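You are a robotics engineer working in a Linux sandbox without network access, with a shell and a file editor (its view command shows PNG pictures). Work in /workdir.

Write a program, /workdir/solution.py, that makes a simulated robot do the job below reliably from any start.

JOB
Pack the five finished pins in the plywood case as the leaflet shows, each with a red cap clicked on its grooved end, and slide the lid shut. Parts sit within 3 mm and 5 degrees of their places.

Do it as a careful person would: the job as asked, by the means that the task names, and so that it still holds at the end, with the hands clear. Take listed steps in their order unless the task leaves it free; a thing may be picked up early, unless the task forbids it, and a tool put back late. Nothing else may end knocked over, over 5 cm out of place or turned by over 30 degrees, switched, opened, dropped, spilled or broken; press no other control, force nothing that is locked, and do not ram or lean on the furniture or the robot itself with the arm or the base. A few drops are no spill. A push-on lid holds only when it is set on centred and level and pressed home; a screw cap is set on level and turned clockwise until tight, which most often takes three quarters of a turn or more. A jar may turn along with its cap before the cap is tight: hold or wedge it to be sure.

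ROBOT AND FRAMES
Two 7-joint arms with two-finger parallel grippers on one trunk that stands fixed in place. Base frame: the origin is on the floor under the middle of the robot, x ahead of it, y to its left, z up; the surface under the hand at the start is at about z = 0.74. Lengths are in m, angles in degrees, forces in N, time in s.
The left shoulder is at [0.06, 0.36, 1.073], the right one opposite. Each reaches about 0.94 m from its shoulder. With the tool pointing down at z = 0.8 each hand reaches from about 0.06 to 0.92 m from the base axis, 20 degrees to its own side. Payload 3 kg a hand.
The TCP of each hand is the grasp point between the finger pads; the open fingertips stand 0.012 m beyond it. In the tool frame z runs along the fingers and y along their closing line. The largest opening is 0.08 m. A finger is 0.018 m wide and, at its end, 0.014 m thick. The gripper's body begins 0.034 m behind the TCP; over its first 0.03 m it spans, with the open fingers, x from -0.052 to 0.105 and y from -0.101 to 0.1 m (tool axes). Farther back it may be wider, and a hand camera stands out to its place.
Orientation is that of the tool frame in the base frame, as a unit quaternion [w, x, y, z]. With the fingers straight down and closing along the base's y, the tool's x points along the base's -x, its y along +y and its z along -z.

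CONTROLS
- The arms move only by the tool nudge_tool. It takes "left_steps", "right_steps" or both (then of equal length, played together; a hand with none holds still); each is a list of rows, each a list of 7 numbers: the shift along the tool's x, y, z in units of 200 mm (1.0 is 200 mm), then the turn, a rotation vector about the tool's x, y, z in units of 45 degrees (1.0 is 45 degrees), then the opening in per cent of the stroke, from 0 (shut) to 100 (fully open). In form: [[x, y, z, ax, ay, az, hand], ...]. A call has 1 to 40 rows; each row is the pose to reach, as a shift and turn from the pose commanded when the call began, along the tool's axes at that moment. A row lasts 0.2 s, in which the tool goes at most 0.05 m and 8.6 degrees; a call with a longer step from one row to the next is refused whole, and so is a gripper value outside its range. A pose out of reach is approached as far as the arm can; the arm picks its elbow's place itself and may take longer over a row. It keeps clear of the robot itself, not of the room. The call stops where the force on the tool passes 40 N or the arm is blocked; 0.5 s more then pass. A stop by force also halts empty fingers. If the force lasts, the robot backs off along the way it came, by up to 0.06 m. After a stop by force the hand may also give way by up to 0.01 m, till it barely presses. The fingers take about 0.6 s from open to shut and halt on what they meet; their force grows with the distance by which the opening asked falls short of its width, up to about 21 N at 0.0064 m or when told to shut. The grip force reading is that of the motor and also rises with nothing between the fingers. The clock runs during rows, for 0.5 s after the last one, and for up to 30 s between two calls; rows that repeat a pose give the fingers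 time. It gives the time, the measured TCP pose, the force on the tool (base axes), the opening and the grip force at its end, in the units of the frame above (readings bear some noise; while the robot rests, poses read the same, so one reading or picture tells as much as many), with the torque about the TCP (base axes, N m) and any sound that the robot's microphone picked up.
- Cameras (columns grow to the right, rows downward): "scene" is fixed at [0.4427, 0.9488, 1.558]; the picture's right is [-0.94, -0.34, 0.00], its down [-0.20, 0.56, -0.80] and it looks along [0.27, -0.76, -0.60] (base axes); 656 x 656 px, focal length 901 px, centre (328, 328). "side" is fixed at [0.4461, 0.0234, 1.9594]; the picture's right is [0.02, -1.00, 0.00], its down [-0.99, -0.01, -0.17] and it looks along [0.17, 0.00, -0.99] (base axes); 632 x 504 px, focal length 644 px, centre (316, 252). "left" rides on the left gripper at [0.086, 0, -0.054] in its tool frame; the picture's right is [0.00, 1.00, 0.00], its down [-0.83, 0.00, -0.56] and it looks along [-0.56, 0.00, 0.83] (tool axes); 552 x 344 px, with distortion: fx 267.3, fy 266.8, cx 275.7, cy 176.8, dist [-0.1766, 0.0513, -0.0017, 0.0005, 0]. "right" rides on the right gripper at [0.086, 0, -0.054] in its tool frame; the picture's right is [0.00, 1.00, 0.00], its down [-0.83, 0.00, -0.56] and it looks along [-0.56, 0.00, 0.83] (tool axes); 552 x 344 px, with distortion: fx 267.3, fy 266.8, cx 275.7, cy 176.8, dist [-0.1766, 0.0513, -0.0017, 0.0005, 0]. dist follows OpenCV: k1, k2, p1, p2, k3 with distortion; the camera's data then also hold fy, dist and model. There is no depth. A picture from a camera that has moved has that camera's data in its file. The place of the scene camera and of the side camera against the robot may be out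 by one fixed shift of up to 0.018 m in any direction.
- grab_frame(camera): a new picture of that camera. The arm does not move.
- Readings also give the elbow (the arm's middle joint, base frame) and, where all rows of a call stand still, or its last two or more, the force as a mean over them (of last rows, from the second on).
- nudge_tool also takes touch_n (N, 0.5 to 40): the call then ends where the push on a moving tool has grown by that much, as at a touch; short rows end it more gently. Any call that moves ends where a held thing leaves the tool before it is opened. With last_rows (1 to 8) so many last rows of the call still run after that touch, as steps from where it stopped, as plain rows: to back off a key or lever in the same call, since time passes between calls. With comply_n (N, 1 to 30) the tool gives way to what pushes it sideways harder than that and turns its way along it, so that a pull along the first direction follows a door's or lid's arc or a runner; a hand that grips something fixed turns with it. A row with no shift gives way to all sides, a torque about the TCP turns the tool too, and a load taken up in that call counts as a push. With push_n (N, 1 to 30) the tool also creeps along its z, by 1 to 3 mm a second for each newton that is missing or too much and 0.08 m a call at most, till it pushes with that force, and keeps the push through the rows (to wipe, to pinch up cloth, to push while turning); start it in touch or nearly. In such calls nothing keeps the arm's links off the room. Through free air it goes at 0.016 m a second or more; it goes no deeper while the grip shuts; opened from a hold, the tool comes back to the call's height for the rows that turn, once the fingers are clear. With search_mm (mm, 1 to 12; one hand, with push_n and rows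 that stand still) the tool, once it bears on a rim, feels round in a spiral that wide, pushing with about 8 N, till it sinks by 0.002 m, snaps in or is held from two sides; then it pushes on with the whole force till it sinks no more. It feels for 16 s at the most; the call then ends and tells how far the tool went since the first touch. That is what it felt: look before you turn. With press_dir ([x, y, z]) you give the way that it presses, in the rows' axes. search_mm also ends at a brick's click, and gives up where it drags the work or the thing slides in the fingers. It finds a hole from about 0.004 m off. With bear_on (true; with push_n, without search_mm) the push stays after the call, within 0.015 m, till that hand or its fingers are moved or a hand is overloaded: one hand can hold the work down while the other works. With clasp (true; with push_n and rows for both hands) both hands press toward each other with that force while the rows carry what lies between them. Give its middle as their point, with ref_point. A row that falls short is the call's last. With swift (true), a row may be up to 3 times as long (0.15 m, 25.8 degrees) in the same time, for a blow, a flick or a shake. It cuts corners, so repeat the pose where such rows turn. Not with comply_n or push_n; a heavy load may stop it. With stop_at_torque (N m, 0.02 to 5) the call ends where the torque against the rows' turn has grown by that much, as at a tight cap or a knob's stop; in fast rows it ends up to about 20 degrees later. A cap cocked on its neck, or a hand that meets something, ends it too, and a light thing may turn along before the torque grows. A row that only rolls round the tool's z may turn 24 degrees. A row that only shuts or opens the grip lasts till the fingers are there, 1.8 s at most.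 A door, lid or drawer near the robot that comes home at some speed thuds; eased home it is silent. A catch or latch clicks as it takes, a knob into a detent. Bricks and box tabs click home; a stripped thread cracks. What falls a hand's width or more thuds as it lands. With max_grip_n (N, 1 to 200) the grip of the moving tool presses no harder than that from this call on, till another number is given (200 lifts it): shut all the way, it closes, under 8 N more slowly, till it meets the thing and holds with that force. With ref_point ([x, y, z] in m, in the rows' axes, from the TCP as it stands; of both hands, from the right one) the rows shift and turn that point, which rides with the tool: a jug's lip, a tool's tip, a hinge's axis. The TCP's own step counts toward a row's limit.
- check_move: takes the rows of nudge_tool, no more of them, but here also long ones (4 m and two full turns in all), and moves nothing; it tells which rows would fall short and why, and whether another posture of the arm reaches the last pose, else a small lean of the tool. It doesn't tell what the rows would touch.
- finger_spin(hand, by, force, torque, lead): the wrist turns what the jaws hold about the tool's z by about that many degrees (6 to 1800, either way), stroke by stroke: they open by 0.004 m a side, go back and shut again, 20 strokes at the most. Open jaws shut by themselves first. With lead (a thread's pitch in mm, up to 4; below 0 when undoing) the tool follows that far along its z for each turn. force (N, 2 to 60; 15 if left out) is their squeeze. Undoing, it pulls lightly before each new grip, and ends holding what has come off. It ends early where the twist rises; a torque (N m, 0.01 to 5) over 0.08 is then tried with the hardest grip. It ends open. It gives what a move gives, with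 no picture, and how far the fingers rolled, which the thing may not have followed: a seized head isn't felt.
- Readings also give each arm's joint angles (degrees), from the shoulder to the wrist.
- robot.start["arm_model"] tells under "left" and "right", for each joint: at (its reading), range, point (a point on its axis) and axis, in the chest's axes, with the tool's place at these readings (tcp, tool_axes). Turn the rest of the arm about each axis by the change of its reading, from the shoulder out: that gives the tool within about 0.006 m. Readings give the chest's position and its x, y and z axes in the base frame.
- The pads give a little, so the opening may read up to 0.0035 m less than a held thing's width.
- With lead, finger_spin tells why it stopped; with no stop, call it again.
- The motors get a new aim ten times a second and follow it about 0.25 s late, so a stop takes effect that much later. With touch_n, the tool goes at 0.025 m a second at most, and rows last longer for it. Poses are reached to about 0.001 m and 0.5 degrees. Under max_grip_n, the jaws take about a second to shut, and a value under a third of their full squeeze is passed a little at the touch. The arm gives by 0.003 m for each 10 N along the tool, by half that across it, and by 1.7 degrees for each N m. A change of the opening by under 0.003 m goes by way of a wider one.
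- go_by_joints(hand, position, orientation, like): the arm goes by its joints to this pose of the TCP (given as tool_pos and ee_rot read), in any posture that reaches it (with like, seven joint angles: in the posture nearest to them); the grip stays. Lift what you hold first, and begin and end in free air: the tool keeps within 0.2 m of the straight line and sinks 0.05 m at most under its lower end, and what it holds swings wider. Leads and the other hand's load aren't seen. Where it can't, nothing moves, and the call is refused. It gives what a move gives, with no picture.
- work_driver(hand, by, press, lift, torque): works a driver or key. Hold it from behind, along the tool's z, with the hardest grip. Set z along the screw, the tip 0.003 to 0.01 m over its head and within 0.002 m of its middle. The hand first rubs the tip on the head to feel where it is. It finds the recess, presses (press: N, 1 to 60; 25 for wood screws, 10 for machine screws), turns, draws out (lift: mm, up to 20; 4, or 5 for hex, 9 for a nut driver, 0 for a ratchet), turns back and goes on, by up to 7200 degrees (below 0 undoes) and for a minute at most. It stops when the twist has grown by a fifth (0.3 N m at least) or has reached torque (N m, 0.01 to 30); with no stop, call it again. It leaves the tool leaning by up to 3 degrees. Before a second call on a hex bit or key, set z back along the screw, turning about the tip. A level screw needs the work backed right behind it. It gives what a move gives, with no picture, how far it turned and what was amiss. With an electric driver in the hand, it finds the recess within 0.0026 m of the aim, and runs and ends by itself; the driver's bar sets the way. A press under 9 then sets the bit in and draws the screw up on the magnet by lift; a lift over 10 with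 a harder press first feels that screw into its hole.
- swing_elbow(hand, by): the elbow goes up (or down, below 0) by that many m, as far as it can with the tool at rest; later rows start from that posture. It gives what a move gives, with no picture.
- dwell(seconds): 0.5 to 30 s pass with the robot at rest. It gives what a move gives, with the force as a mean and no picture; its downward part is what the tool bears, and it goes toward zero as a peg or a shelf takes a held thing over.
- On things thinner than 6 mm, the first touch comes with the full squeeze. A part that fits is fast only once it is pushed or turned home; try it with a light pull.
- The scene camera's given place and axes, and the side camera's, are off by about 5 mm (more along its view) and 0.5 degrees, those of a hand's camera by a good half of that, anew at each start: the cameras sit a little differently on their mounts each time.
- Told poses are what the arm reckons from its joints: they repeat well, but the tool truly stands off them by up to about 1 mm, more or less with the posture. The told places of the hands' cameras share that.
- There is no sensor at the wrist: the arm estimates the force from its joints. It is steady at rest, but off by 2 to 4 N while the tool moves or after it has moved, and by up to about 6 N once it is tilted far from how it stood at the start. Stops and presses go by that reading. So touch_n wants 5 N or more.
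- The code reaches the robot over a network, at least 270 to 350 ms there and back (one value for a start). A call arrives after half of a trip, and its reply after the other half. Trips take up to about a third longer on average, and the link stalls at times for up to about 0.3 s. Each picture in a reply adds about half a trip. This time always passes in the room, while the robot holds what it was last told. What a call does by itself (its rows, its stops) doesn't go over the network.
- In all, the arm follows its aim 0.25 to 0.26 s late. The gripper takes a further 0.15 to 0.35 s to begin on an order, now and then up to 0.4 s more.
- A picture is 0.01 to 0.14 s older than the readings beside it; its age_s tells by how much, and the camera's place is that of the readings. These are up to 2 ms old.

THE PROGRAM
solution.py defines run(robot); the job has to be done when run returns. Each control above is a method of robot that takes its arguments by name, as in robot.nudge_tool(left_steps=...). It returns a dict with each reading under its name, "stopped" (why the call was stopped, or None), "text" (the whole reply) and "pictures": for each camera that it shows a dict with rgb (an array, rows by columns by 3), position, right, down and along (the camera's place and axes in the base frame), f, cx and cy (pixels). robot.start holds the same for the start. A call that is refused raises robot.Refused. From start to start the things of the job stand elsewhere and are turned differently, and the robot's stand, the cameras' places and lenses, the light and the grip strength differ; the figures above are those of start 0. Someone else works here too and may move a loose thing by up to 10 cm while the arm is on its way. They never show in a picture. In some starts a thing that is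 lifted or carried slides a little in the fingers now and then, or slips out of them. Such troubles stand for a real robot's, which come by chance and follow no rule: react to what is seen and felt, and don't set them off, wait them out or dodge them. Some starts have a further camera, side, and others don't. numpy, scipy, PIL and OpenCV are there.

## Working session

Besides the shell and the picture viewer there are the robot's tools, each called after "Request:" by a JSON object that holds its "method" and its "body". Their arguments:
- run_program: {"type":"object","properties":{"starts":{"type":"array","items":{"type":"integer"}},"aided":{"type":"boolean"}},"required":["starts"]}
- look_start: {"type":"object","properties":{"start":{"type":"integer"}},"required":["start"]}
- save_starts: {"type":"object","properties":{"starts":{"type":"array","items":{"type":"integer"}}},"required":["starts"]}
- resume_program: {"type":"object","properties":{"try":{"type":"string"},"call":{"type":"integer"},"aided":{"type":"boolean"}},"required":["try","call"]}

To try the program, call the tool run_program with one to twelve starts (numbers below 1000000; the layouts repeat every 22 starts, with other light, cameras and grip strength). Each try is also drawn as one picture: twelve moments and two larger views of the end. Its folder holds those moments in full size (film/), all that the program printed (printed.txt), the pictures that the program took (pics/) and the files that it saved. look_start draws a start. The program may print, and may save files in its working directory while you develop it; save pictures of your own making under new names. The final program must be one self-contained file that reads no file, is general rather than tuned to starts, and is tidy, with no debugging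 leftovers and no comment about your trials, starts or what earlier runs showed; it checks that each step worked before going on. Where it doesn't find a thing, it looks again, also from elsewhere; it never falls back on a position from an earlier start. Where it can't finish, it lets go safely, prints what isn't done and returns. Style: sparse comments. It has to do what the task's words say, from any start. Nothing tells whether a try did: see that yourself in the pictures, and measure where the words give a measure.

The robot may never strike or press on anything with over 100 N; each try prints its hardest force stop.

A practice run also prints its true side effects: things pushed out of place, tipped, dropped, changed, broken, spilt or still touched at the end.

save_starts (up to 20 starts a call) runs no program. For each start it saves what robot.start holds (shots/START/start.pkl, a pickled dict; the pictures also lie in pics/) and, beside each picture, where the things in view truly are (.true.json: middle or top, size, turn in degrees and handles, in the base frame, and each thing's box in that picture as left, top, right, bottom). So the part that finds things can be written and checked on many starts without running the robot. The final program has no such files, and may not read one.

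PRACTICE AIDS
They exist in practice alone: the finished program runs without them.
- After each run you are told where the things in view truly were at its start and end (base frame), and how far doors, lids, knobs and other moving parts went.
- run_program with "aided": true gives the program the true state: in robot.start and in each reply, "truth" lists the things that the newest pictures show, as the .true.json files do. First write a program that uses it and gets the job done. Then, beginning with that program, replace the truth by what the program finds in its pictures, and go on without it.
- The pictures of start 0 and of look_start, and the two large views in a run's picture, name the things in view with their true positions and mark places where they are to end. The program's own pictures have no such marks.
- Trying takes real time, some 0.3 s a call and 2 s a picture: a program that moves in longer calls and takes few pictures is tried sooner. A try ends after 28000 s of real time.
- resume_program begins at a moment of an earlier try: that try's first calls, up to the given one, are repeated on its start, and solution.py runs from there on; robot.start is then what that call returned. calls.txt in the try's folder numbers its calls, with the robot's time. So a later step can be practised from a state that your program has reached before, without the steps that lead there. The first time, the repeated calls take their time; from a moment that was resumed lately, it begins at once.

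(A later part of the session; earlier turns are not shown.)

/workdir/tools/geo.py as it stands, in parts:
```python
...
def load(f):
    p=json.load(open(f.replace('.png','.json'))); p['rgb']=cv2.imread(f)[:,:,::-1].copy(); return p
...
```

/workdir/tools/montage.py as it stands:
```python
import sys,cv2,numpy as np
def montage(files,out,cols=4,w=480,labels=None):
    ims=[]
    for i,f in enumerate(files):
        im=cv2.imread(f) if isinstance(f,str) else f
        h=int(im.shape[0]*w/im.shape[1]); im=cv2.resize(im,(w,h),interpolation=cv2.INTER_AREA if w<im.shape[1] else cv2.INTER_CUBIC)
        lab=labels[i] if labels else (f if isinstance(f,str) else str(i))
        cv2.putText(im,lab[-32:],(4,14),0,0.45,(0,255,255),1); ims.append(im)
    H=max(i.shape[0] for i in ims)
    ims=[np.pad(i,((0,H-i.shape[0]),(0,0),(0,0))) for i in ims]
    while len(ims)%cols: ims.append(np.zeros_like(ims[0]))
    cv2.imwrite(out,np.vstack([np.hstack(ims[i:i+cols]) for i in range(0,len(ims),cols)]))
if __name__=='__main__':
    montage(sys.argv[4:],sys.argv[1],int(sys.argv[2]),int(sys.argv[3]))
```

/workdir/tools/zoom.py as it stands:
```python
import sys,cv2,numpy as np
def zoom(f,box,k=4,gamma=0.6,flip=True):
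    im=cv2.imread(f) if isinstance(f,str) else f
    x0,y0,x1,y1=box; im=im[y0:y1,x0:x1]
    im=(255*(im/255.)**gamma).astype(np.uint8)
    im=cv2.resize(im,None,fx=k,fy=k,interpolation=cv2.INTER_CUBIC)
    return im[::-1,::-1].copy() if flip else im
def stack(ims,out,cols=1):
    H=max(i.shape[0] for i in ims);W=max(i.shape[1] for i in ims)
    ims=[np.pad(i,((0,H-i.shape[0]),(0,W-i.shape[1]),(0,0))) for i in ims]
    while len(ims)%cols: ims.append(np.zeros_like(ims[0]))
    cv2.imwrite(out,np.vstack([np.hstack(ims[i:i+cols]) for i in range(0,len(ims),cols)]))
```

```bash
cd /workdir; cut -c1-210 runs/009_start0/printed.txt | awk 'NR>=15 && NR<=62' | sed 's/  */ /g'; python3 - <<'E'
import pickle,sys
sys.path.insert(0,'tools')
from montage import montage
log=pickle.load(open('runs/009_start0/log.pkl','rb'))[:16]
montage([l[2]['pictures']['left']['rgb'][:,:,::-1].copy() for l in log],'view/a.png',4,480,[l[0] for l in log])
E
```

```text
close l t 159.8 e [0.33 0.09 0.2 ] [ 0.18 0.02 -0.17] F [-5.1, -0.9, -4.1] w 0.0115 20.8 [-52 55 40 112 105 54 8]
lift l t 161.5 e [ 0.33 0.09 -0.1 ] [ 0.21 0.1 -0.2 ] F [-4.9, -0.3, -5.5] w 0.0115 20.8 [-54 48 42 116 107 53 12]
 l t 163.8 e [0.34 0.09 0. ] [0.03 0.08 0.13] F [-4.6, 0.3, -5.0] w 0.0115 21.3 [-65 27 52 126 109 55 25]
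mid l t 166.1 e [-0.3 0.6 -0.1] [0.11 0.3 0.13] F [-1.9, -0.2, -4.5] w 0.0115 20.4 [ -6 25 33 100 145 -16 25]
carry l t 168.0 e [-12.84 72.33 57.26] [-23.69 -28. -19.57] F [-0.6, 0.3, -3.9] w 0.0115 21.2 [ 22 34 4 81 163 -33 16]
 T []
 l t 171.0 e [ 0.26 0.03 -0.14] [ 0.06 -0.13 0.14] F [-0.7, -1.2, -2.9] w 0.0115 21.1 [ 29 56 6 70 143 -27 41]
 l t 173.8 e [0.06 0.33 2.86] [0.09 0.09 0.14] F [-0.4, -0.6, -3.6] w 0.0115 21.2 [ 30 58 5 70 142 -25 43] stopped in row 4 (left hand): the force on the tool changed by as much as was asked; the commanded
 l t 175.8 e [-0.04 -0.47 20.96] [-0.08 0.02 -0.14] F [-0.4, -0.5, -4.5] w 0.0115 21.6 [ 30 58 5 70 142 -25 43] stopped in row 3 (left hand): the force on the tool changed by as much as was asked; the com
 T [([0.685, -0.006, 0.769], -97.0, 0), ([0.647, -0.002, 0.756], -96.0, 0), ([0.723, -0.01, 0.756], -97.0, 0), ([0.693, 0.053, 0.786], -87.0, 77), ([0.666, -0.317, 0.752], -100.0, 0), ([0.756, 0.031, 0.802], 
 l t 178.7 e [-0.1 0.4 0.4] [-0.02 -0.11 0. ] F [-0.4, -1.0, -2.8] w 0.0165 0.1 [ 30 58 5 70 142 -25 43]
 l t 180.3 e [-0.27 0.85 0.69] [ 0.08 -0.02 0.14] F [-0.8, -0.9, -2.9] w 0.0165 0.0 [ 29 57 10 65 142 -32 41]
 T [([0.686, -0.001, 0.769], -97.0, 0), ([0.648, 0.003, 0.756], -97.0, 0), ([0.724, -0.006, 0.756], -97.0, 0), ([0.692, 0.054, 0.77], -103.0, 87), ([0.666, -0.317, 0.752], -100.0, 0), ([0.758, 0.033, 0.774], 
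 l t 182.9 e [ -3.24 -13.27 -63.14] [-0.27 -0.68 -0.31] F [-0.5, -0.6, -2.8] w 0.0165 0.1 [ 33 49 -3 67 163 -33 24]
 l t 184.0 e [ 70.4 -58.5 -71.2] [ 26.39 -28.86 -102.72] F [0.0, -0.7, -2.7] w 0.0165 0.1 [ 35 48 -4 69 163 -32 28]
 l t 186.5 e [ 73.7 -121.8 -39.8] [-33.63 1.49 107.96] F [-1.6, -1.0, -2.1] w 0.0165 0.1 [ 4 40 26 84 164 -33 -37]
 l t 188.0 e [ 92.5 -124.1 79.3] [-33.01 1.07 104.53] F [-1.7, -1.6, -2.3] w 0.0405 0.0 [ 2 39 28 85 163 -32 -41]
 l t 191.5 e [ 2.6 -3.6 7.1] [-0.58 -0.59 0. ] F [3.0, -10.4, 13.5] w 0.0403 0.1 [ -6 36 24 120 142 0 -25]
close l t 193.0 e [-0.4 2.3 1.9] [ 0.46 -0.48 -0.25] F [0.0, -5.6, 18.5] w 0.0163 20.6 [ -6 35 23 120 143 0 -26]
 l t 194.8 e [ 0. 2.6 -7. ] [ 0.55 0.62 -0.27] F [-1.1, -0.6, -3.0] w 0.016 20.5 [-46 29 69 120 142 -26 -28]
 l t 196.4 e [-78.8 -43.7 7.9] [-0.01 -0.28 0.3 ] F [-1.9, -1.5, -1.9] w 0.016 21.1 [-31 38 45 95 164 -33 -60]
 l t 197.5 e [-74.7 -41.1 16.6] [ 0.22 -0.47 0.05] F [-1.4, -1.0, -0.8] w 0.016 20.8 [-31 38 44 94 163 -33 -60]
down l t 198.9 e [-68.1 -36.2 36.2] [ 0.23 -0.32 -0.07] F [-0.7, -1.1, -2.5] w 0.016 21.2 [-31 39 44 93 162 -33 -60]
 l t 200.4 e [0.5 0.1 0.4] [-0.07 -0.09 -0. ] F [-0.6, -0.3, -3.0] w 0.04 0.0 [-31 40 44 93 162 -33 -60] heard: thud
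 l t 201.5 e [-65.8 -34.6 -23.6] [-0.09 -0.09 0.09] F [-0.7, -1.1, -1.6] w 0.04 0.1 [-31 40 44 92 162 -33 -60]
 l t 202.6 e [ 8. -87.48 -37. ] [-0.3 -0.64 0.39] F [-1.3, 0.0, -2.7] w 0.04 0.0 [-34 39 46 93 163 -33 -61]
gbj l t 205.9 e [ 0.14 -0.25 -0. ] [ 0.23 -0.08 0.23] F [-3.7, -1.5, -3.9] w 0.04 0.0 [-63 32 48 130 110 58 15]
 l t 207.4 e [ 0.24 -0.45 -0.4 ] [ 0. 0. -0.05] F [-3.4, -1.1, -3.1] w 0.04 0.0 [-56 50 38 122 105 59 5]
 l t 209.8 e [-0.17 -0.41 -0.2 ] [-0.03 -0.08 -0.02] F [-5.0, -0.2, -3.1] w 0.04 0.0 [-47 56 40 111 111 53 5]
close l t 211.8 e [-0.17 -0.11 -0. ] [ 0. 0. -0.05] F [-4.2, 0.9, -2.8] w 0.0112 21.2 [-47 56 40 111 111 53 5]
lift l t 213.5 e [0.23 0.19 0.1 ] [ 0.13 0.12 -0.13] F [-5.1, -0.9, -4.9] w 0.0115 21.1 [-50 49 44 115 112 51 8]
 l t 215.7 e [ 0.14 -0.21 -1. ] [ 0.08 0.23 -0.02] F [-4.9, -0.7, -5.7] w 0.0115 20.8 [-60 27 52 126 114 53 22]
mid l t 218.2 e [-0.2 -0.4 0.5] [ 0.14 0.04 -0.08] F [-0.3, 0.2, -5.0] w 0.0115 21.2 [ -5 24 31 100 150 -15 20]
carry l t 219.8 e [ -3.9 158.97 57.16] [ 5.94 -35.09 -6.61] F [-0.4, 0.4, -4.4] w 0.0115 21.1 [ 6 38 26 79 163 -32 14]
 T [([0.692, 0.054, 0.77], -103.0, 87), ([0.677, 0.087, 0.97], -79.0, 57)]
 l t 223.0 e [-1.4 11.77 11.36] [-0.1 0.18 -0.43] F [0.0, -0.2, -4.0] w 0.0115 21.1 [ 30 66 11 49 162 -32 25]
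 l t 225.9 e [-1.5 5.77 19.26] [0.09 0.03 0.16] F [-2.2, 0.2, -4.0] w 0.0115 20.9 [ 31 70 12 44 161 -33 25] stopped in row 5 (left hand): the force on the tool changed by as much as was asked; the command
 l t 228.0 e [-1. 5.67 37.96] [-0.02 -0.11 0.01] F [1.5, -0.1, -3.0] w 0.0115 21.3 [ 31 70 12 44 160 -33 26] stopped in row 3 (left hand): the force on the tool changed by as much as was asked; the comm
 T [([0.687, -0.003, 0.769], -97.0, 0), ([0.649, 0.001, 0.756], -97.0, 0), ([0.725, -0.008, 0.756], -97.0, 0), ([0.693, 0.053, 0.77], -103.0, 87), ([0.679, -0.066, 0.801], -80.0, 59), ([0.666, -0.317, 0.752],
 l t 230.5 e [-0.2 -0.3 -0.1] [0. 0. 0.] F [-1.4, -0.9, -3.2] w 0.0165 0.2 [ 31 70 12 44 160 -33 26]
 l t 232.0 e [-0.98 -0.85 -0.01] [-0.12 -0.01 -0.05] F [-0.8, -0.8, -2.9] w 0.0165 0.1 [ 25 62 20 55 151 -32 30]
 T [([0.685, -0.009, 0.769], -97.0, 0), ([0.648, -0.004, 0.756], -97.0, 0), ([0.723, -0.014, 0.756], -98.0, 0), ([0.692, 0.047, 0.77], -102.0, 86), ([0.676, -0.072, 0.766], -97.0, 90), ([0.666, -0.317, 0.752]
 l t 234.3 e [ 2. 26.27 -111.24] [-0.03 0.01 0.11] F [-2.9, -1.3, -2.7] w 0.0165 0.0 [ 28 61 12 53 163 -33 23]
 l t 235.6 e [ 60.7 -135.3 -112.5] [ 13.98 -35.57 -98.73] F [-2.4, -0.1, -3.4] w 0.0165 0.1 [ 30 58 8 57 164 -33 32]
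 l t 237.4 e [ 80.3 -203. -79.9] [-35.94 14.99 128.2 ] F [-2.3, -0.8, -2.4] w 0.0165 0.1 [ 11 51 28 71 163 -33 -12]
 l t 239.0 e [ 65.6 -215.2 41. ] [-35.32 14.64 124.62] F [-0.7, -1.5, -1.6] w 0.0405 0.1 [ 8 50 30 73 162 -33 -16]
 l t 242.7 e [ 0.5 -1.1 -0.4] [-0.1 0.05 -0.03] F [-1.1, -1.9, -1.0] w 0.0405 0.1 [-27 49 42 110 139 -10 -15]
close l t 244.2 e [ 0.6 -1. -0.2] [0. 0. 0.] F [-1.2, -1.8, -2.5] w 0.0 14.9 [-27 49 42 110 140 -10 -15]
```

View /workdir/view/a.png

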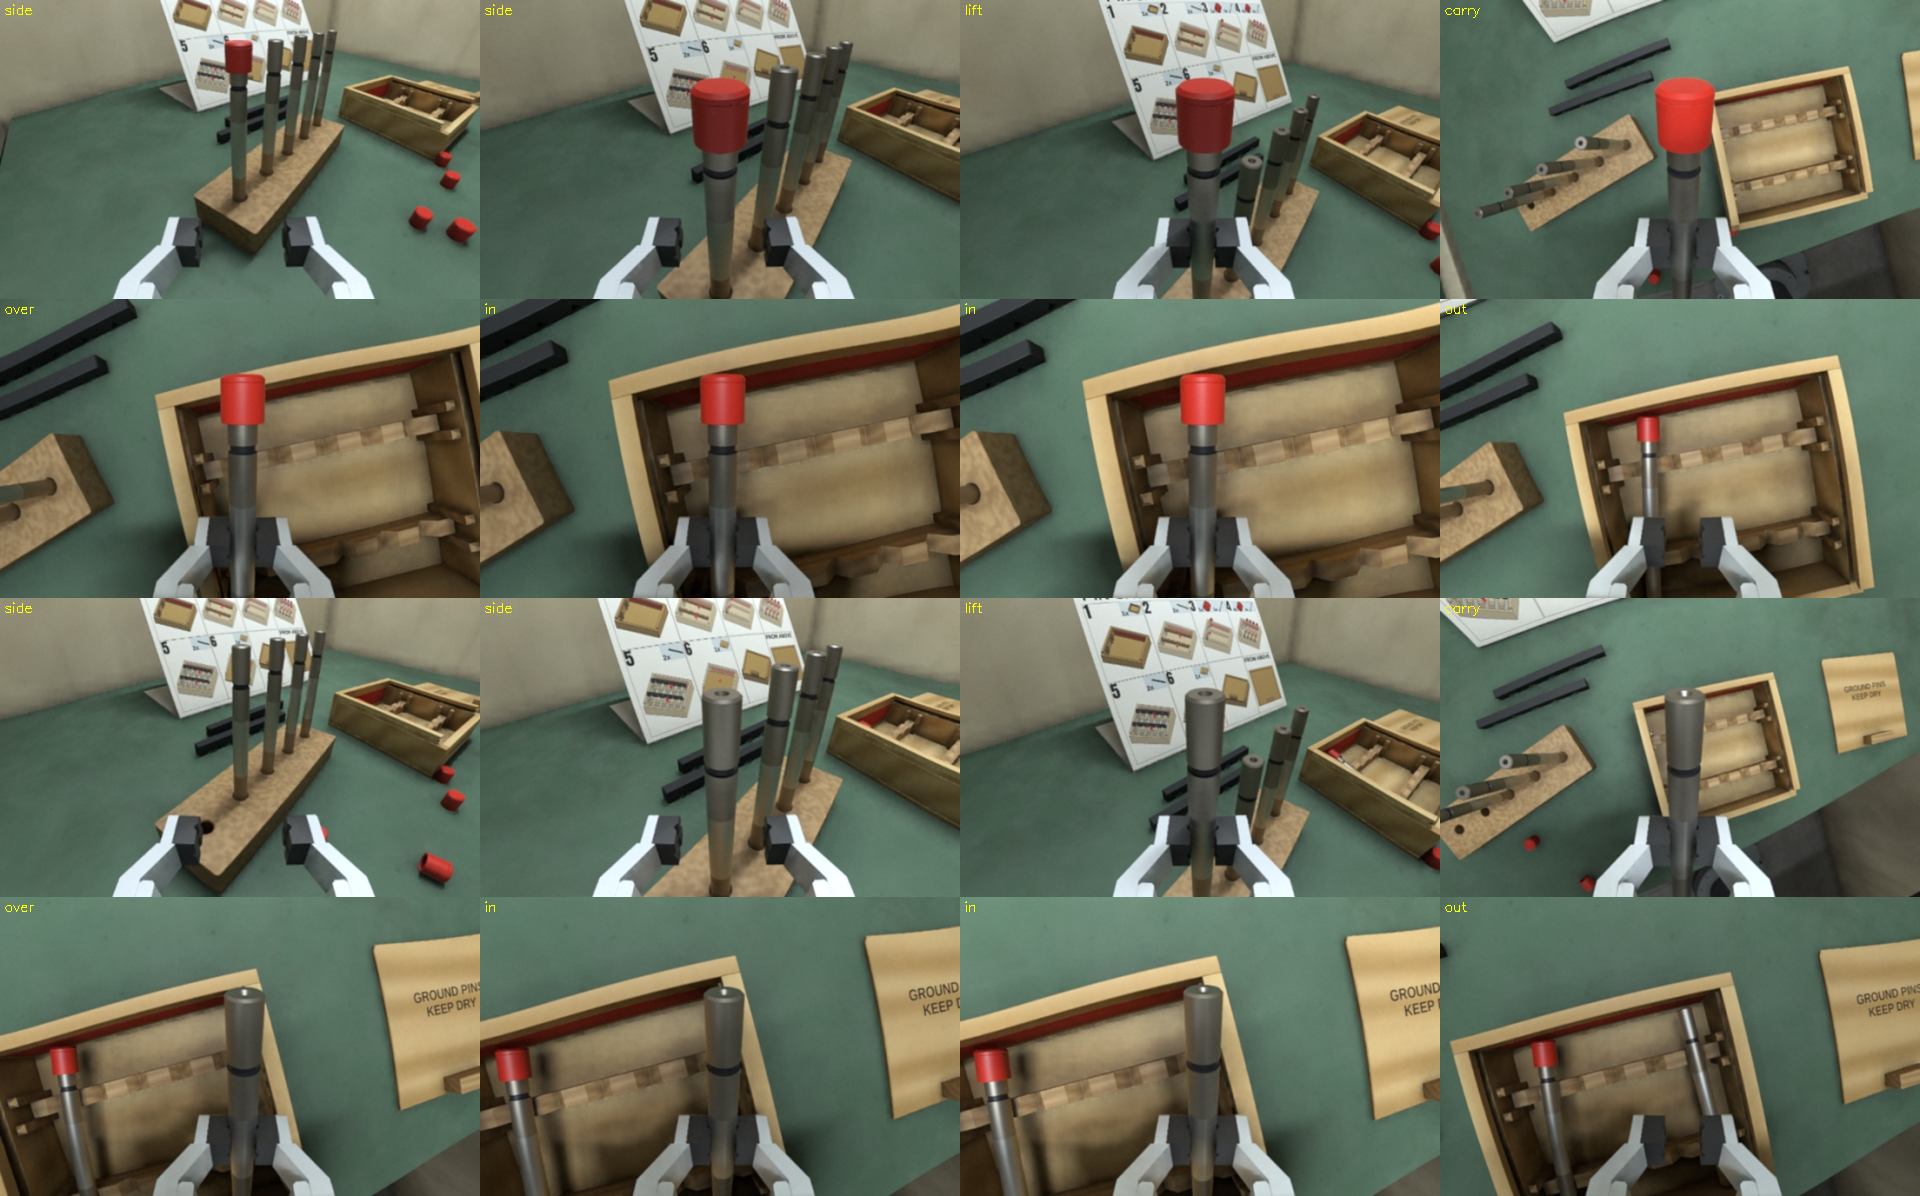

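```bash
cd /workdir; python3 - <<'E'
import pickle,sys,numpy as np
sys.path.insert(0,'tools')
from geo import *
from zoom import stack
np.set_printoptions(precision=4,suppress=True)
log=pickle.load(open('runs/009_start0/log.pkl','rb'))
ims=[]
for tag,h,r in log[1:8]:
    p=r['pictures']['left']; t=np.array(r['reading']['left_tool_pos']); q=r['reading']['left_ee_rot']; R=Rot.from_quat(q[1:]+q[:1]).as_matrix()
    caps=[x for x in r['truth'] if 'cap' in x['name'] or 'pin' in x['name']]
    caps=sorted(caps,key=lambda x:np.linalg.norm(x['centre']-t))[:3]
    print(tag,t,R.T@(p['position']-t),[(x['name'][-3:],R.T@(x['centre']-t),x['tilt']) for x in caps])
E
python3 tools/montage.py view/a.png 3 640 $(ls runs/009_start0/film/*.png | sed -n '7,9p'); ls runs/009_start0/film
```

```text
side [0.7164 0.3731 0.83  ] [ 0.0863 -0.0006 -0.0534] [('pin', array([-0.007 , -0.0006,  0.0055]), 0), ('pin', array([-0.0069,  0.0272,  0.0408]), 0), ('cap', array([ 0.062 , -0.0007,  0.0055]), 0)]
lift [0.7165 0.3733 0.8799] [ 0.0858 -0.0006 -0.0543] [('pin', array([-0.0069,  0.001 ,  0.0055]), 0), ('cap', array([0.0621, 0.0009, 0.0052]), 0), ('pin', array([-0.0567,  0.0275,  0.041 ]), 0)]
carry [0.684  0.1241 0.9784] [ 0.0866 -0.0007 -0.0536] [('pin', array([-0.0075, -0.0002,  0.0052]), 57), ('cap', array([0.0613, 0.0001, 0.0055]), 57), ('pin', array([-0.047 , -0.0779,  0.162 ]), 0)]
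over [0.6971 0.0518 0.821 ] [ 0.0867 -0.0005 -0.0537] [('pin', array([-0.0068,  0.0006,  0.0027]), 77), ('cap', array([0.0573, 0.0008, 0.0264]), 77), ('cap', array([-0.1292, -0.003 ,  0.0025]), 0)]
in [0.6969 0.0521 0.794 ] [ 0.0865 -0.0007 -0.0539] [('pin', array([-0.0069, -0.0001,  0.0027]), 77), ('cap', array([0.0574, 0.0001, 0.0262]), 77), ('cap', array([-0.1143, -0.0048, -0.0195]), 0)]
in [0.6968 0.0513 0.7921] [ 0.0865 -0.0008 -0.0535] [('pin', array([-0.0068,  0.    ,  0.0029]), 77), ('cap', array([0.0574, 0.0001, 0.0264]), 77), ('cap', array([-0.1135, -0.0055, -0.0212]), 0)]
out [0.6936 0.0228 0.846 ] [ 0.0864 -0.0004 -0.0535] [('pin', array([-0.0516, -0.0234,  0.0595]), 87), ('cap', array([ 0.0087, -0.0242,  0.0937]), 87), ('cap', array([-0.1486, -0.0297,  0.0227]), 0)]
00_127s.png
01_136s.png
02_154s.png
03_162s.png
04_171s.png
05_191s.png
06_203s.png
07_226s.png
08_239s.png
09_252s.png
10_279s.png
11_289s.png
```

```bash
cd /workdir
python3 - <<'E'
import sys,json,glob; sys.path.insert(0,'tools')
from geo import *
import matplotlib; print(matplotlib.__version__)
E
python3 - <<'E'
import sys,json,glob; sys.path.insert(0,'tools')
from geo import *
from montage import montage
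np.set_printoptions(precision=2,suppress=True,linewidth=200)
ims=[]
for s in range(1,40):
  for cam in ('left','right'):
    p=load(f'shots/{s}/pics/000_{cam}.png'); im=cv2.GaussianBlur(p['rgb'].astype(np.float32),(0,0),1)+2
    L=np.log(im); a=L[...,0]-L[...,1]; b=L[...,2]-L[...,1]
    m=(a<-0.1)&(im[...,1]>40); a0,b0=np.median(a[m]),np.median(b[m])
    if s%4==1: print(s,cam,np.median(im[m],axis=0),round(a0,2),round(b0,2),m.mean().round(2),a[m].std().round(3))
    if s in (1,2,5,13,29,35) and cam=='left' or s in (5,17) and cam=='right':
        v=np.stack([np.clip(128+(b-b0)*300,0,255),np.clip(128+(L[...,1]-np.median(L[...,1][m]))*100,0,255),np.clip(40+(a-a0)*350,0,255)],-1).astype(np.uint8)
        ims+=[p['rgb'][:,:,::-1].copy(),v]
montage(ims,'view/a.png',4,480)
E
```

```text
1 left [79.26 90.43 69.67] -0.13 -0.26 0.34 0.031
1 right [84.07 94.17 71.87] -0.11 -0.27 0.27 0.01
5 left [82.16 94.62 72.87] -0.14 -0.26 0.44 0.034
5 right [ 93.43 107.18  84.85] -0.14 -0.23 0.48 0.015
9 left [ 87.32 106.52  87.31] -0.2 -0.2 0.43 0.037
9 right [ 88.54 106.94  90.72] -0.19 -0.17 0.51 0.018
13 left [ 89.06 103.95  78.75] -0.15 -0.28 0.5 0.034
13 right [73.5  89.38 68.28] -0.2 -0.27 0.56 0.017
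17 left [ 89.41 115.15  98.21] -0.24 -0.16 0.42 0.042
17 right [75.92 87.47 69.62] -0.14 -0.23 0.49 0.016
21 left [ 98.93 123.07  97.81] -0.21 -0.23 0.58 0.031
21 right [118.75 145.1  115.43] -0.2 -0.23 0.49 0.019
25 left [ 95.92 116.75  95.21] -0.2 -0.2 0.41 0.038
25 right [ 95.37 105.52  76.4 ] -0.1 -0.32 0.0 0.0
29 left [74.85 88.97 67.61] -0.17 -0.27 0.47 0.037
29 right [72.65 86.7  65.7 ] -0.17 -0.28 0.42 0.019
33 left [76.54 89.69 71.18] -0.16 -0.23 0.45 0.025
33 right [ 88.1  102.89  76.92] -0.15 -0.29 0.44 0.015
37 left [81.6  91.89 68.56] -0.12 -0.29 0.34 0.032
37 right [ 88.08 103.2   79.34] -0.16 -0.26 0.46 0.015Traceback (most recent call last):
  File "<stdin>", line 3, in <module>
ModuleNotFoundError: No module named 'matplotlib'
```

View /workdir/view/a.png

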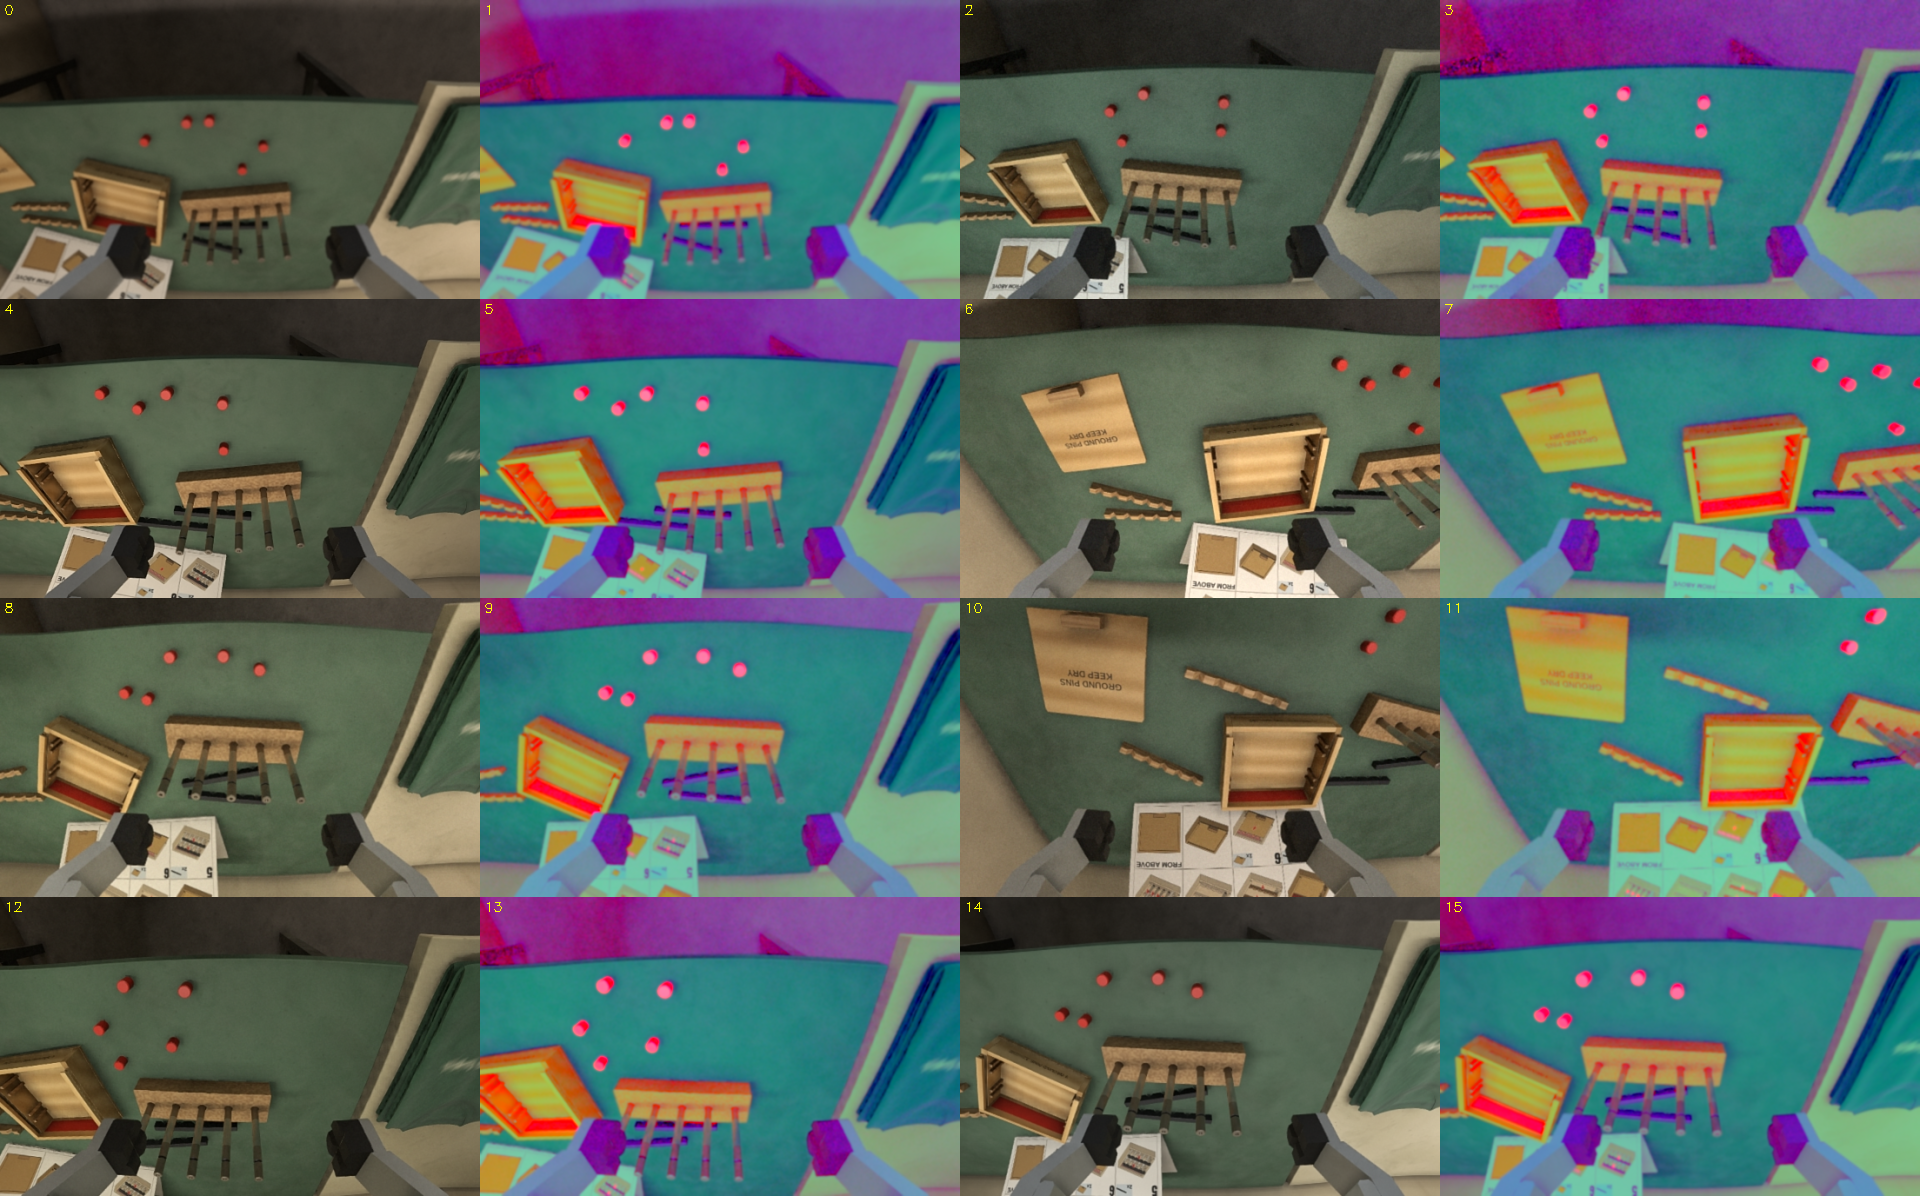

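```bash
cd /workdir && ls -la . tools dev runs
```

```text
.:
total 48
drwxr-xr-x  9 agent agent 4096 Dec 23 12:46 .
drwxr-xr-x 22 root  root  4096 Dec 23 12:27 ..
drwxr-xr-x  2 agent agent 4096 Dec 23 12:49 dev
drwxr-xr-x  2 agent agent 4096 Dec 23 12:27 pics
drwxr-xr-x  9 agent agent 4096 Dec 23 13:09 runs
drwxr-xr-x 42 agent agent 4096 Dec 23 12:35 shots
-rw-r--r--  1 agent agent 4917 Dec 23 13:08 solution.py
drwxr-xr-x  3 agent agent 4096 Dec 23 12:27 start0
drwxr-xr-x  2 agent agent 4096 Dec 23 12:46 tools
drwxr-xr-x  2 agent agent 4096 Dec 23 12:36 view

dev:
total 16
drwxr-xr-x 2 agent agent 4096 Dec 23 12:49 .
drwxr-xr-x 9 agent agent 4096 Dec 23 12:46 ..
-rw-r--r-- 1 agent agent 1987 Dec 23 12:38 base0.py
-rw-r--r-- 1 agent agent 3037 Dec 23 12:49 base1.py

runs:
total 36
drwxr-xr-x 9 agent agent 4096 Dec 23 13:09 .
drwxr-xr-x 9 agent agent 4096 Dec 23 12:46 ..
drwxr-xr-x 3 agent agent 4096 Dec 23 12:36 003_start12
drwxr-xr-x 4 agent agent 4096 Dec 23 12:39 004_start0
drwxr-xr-x 4 agent agent 4096 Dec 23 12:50 005_start0
drwxr-xr-x 4 agent agent 4096 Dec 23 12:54 006_start0
drwxr-xr-x 4 agent agent 4096 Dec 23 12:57 007_start0
drwxr-xr-x 4 agent agent 4096 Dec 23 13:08 008_start0
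drwxr-xr-x 4 agent agent 4096 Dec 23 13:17 009_start0

tools:
total 32
drwxr-xr-x 2 agent agent 4096 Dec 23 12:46 .
drwxr-xr-x 9 agent agent 4096 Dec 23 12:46 ..
-rw-r--r-- 1 agent agent 6310 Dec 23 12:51 fit0.py
-rw-r--r-- 1 agent agent 1445 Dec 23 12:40 geo.py
-rw-r--r-- 1 agent agent 1414 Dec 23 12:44 kin.py
-rw-r--r-- 1 agent agent  804 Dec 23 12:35 montage.py
-rw-r--r-- 1 agent agent  637 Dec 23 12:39 zoom.py
```

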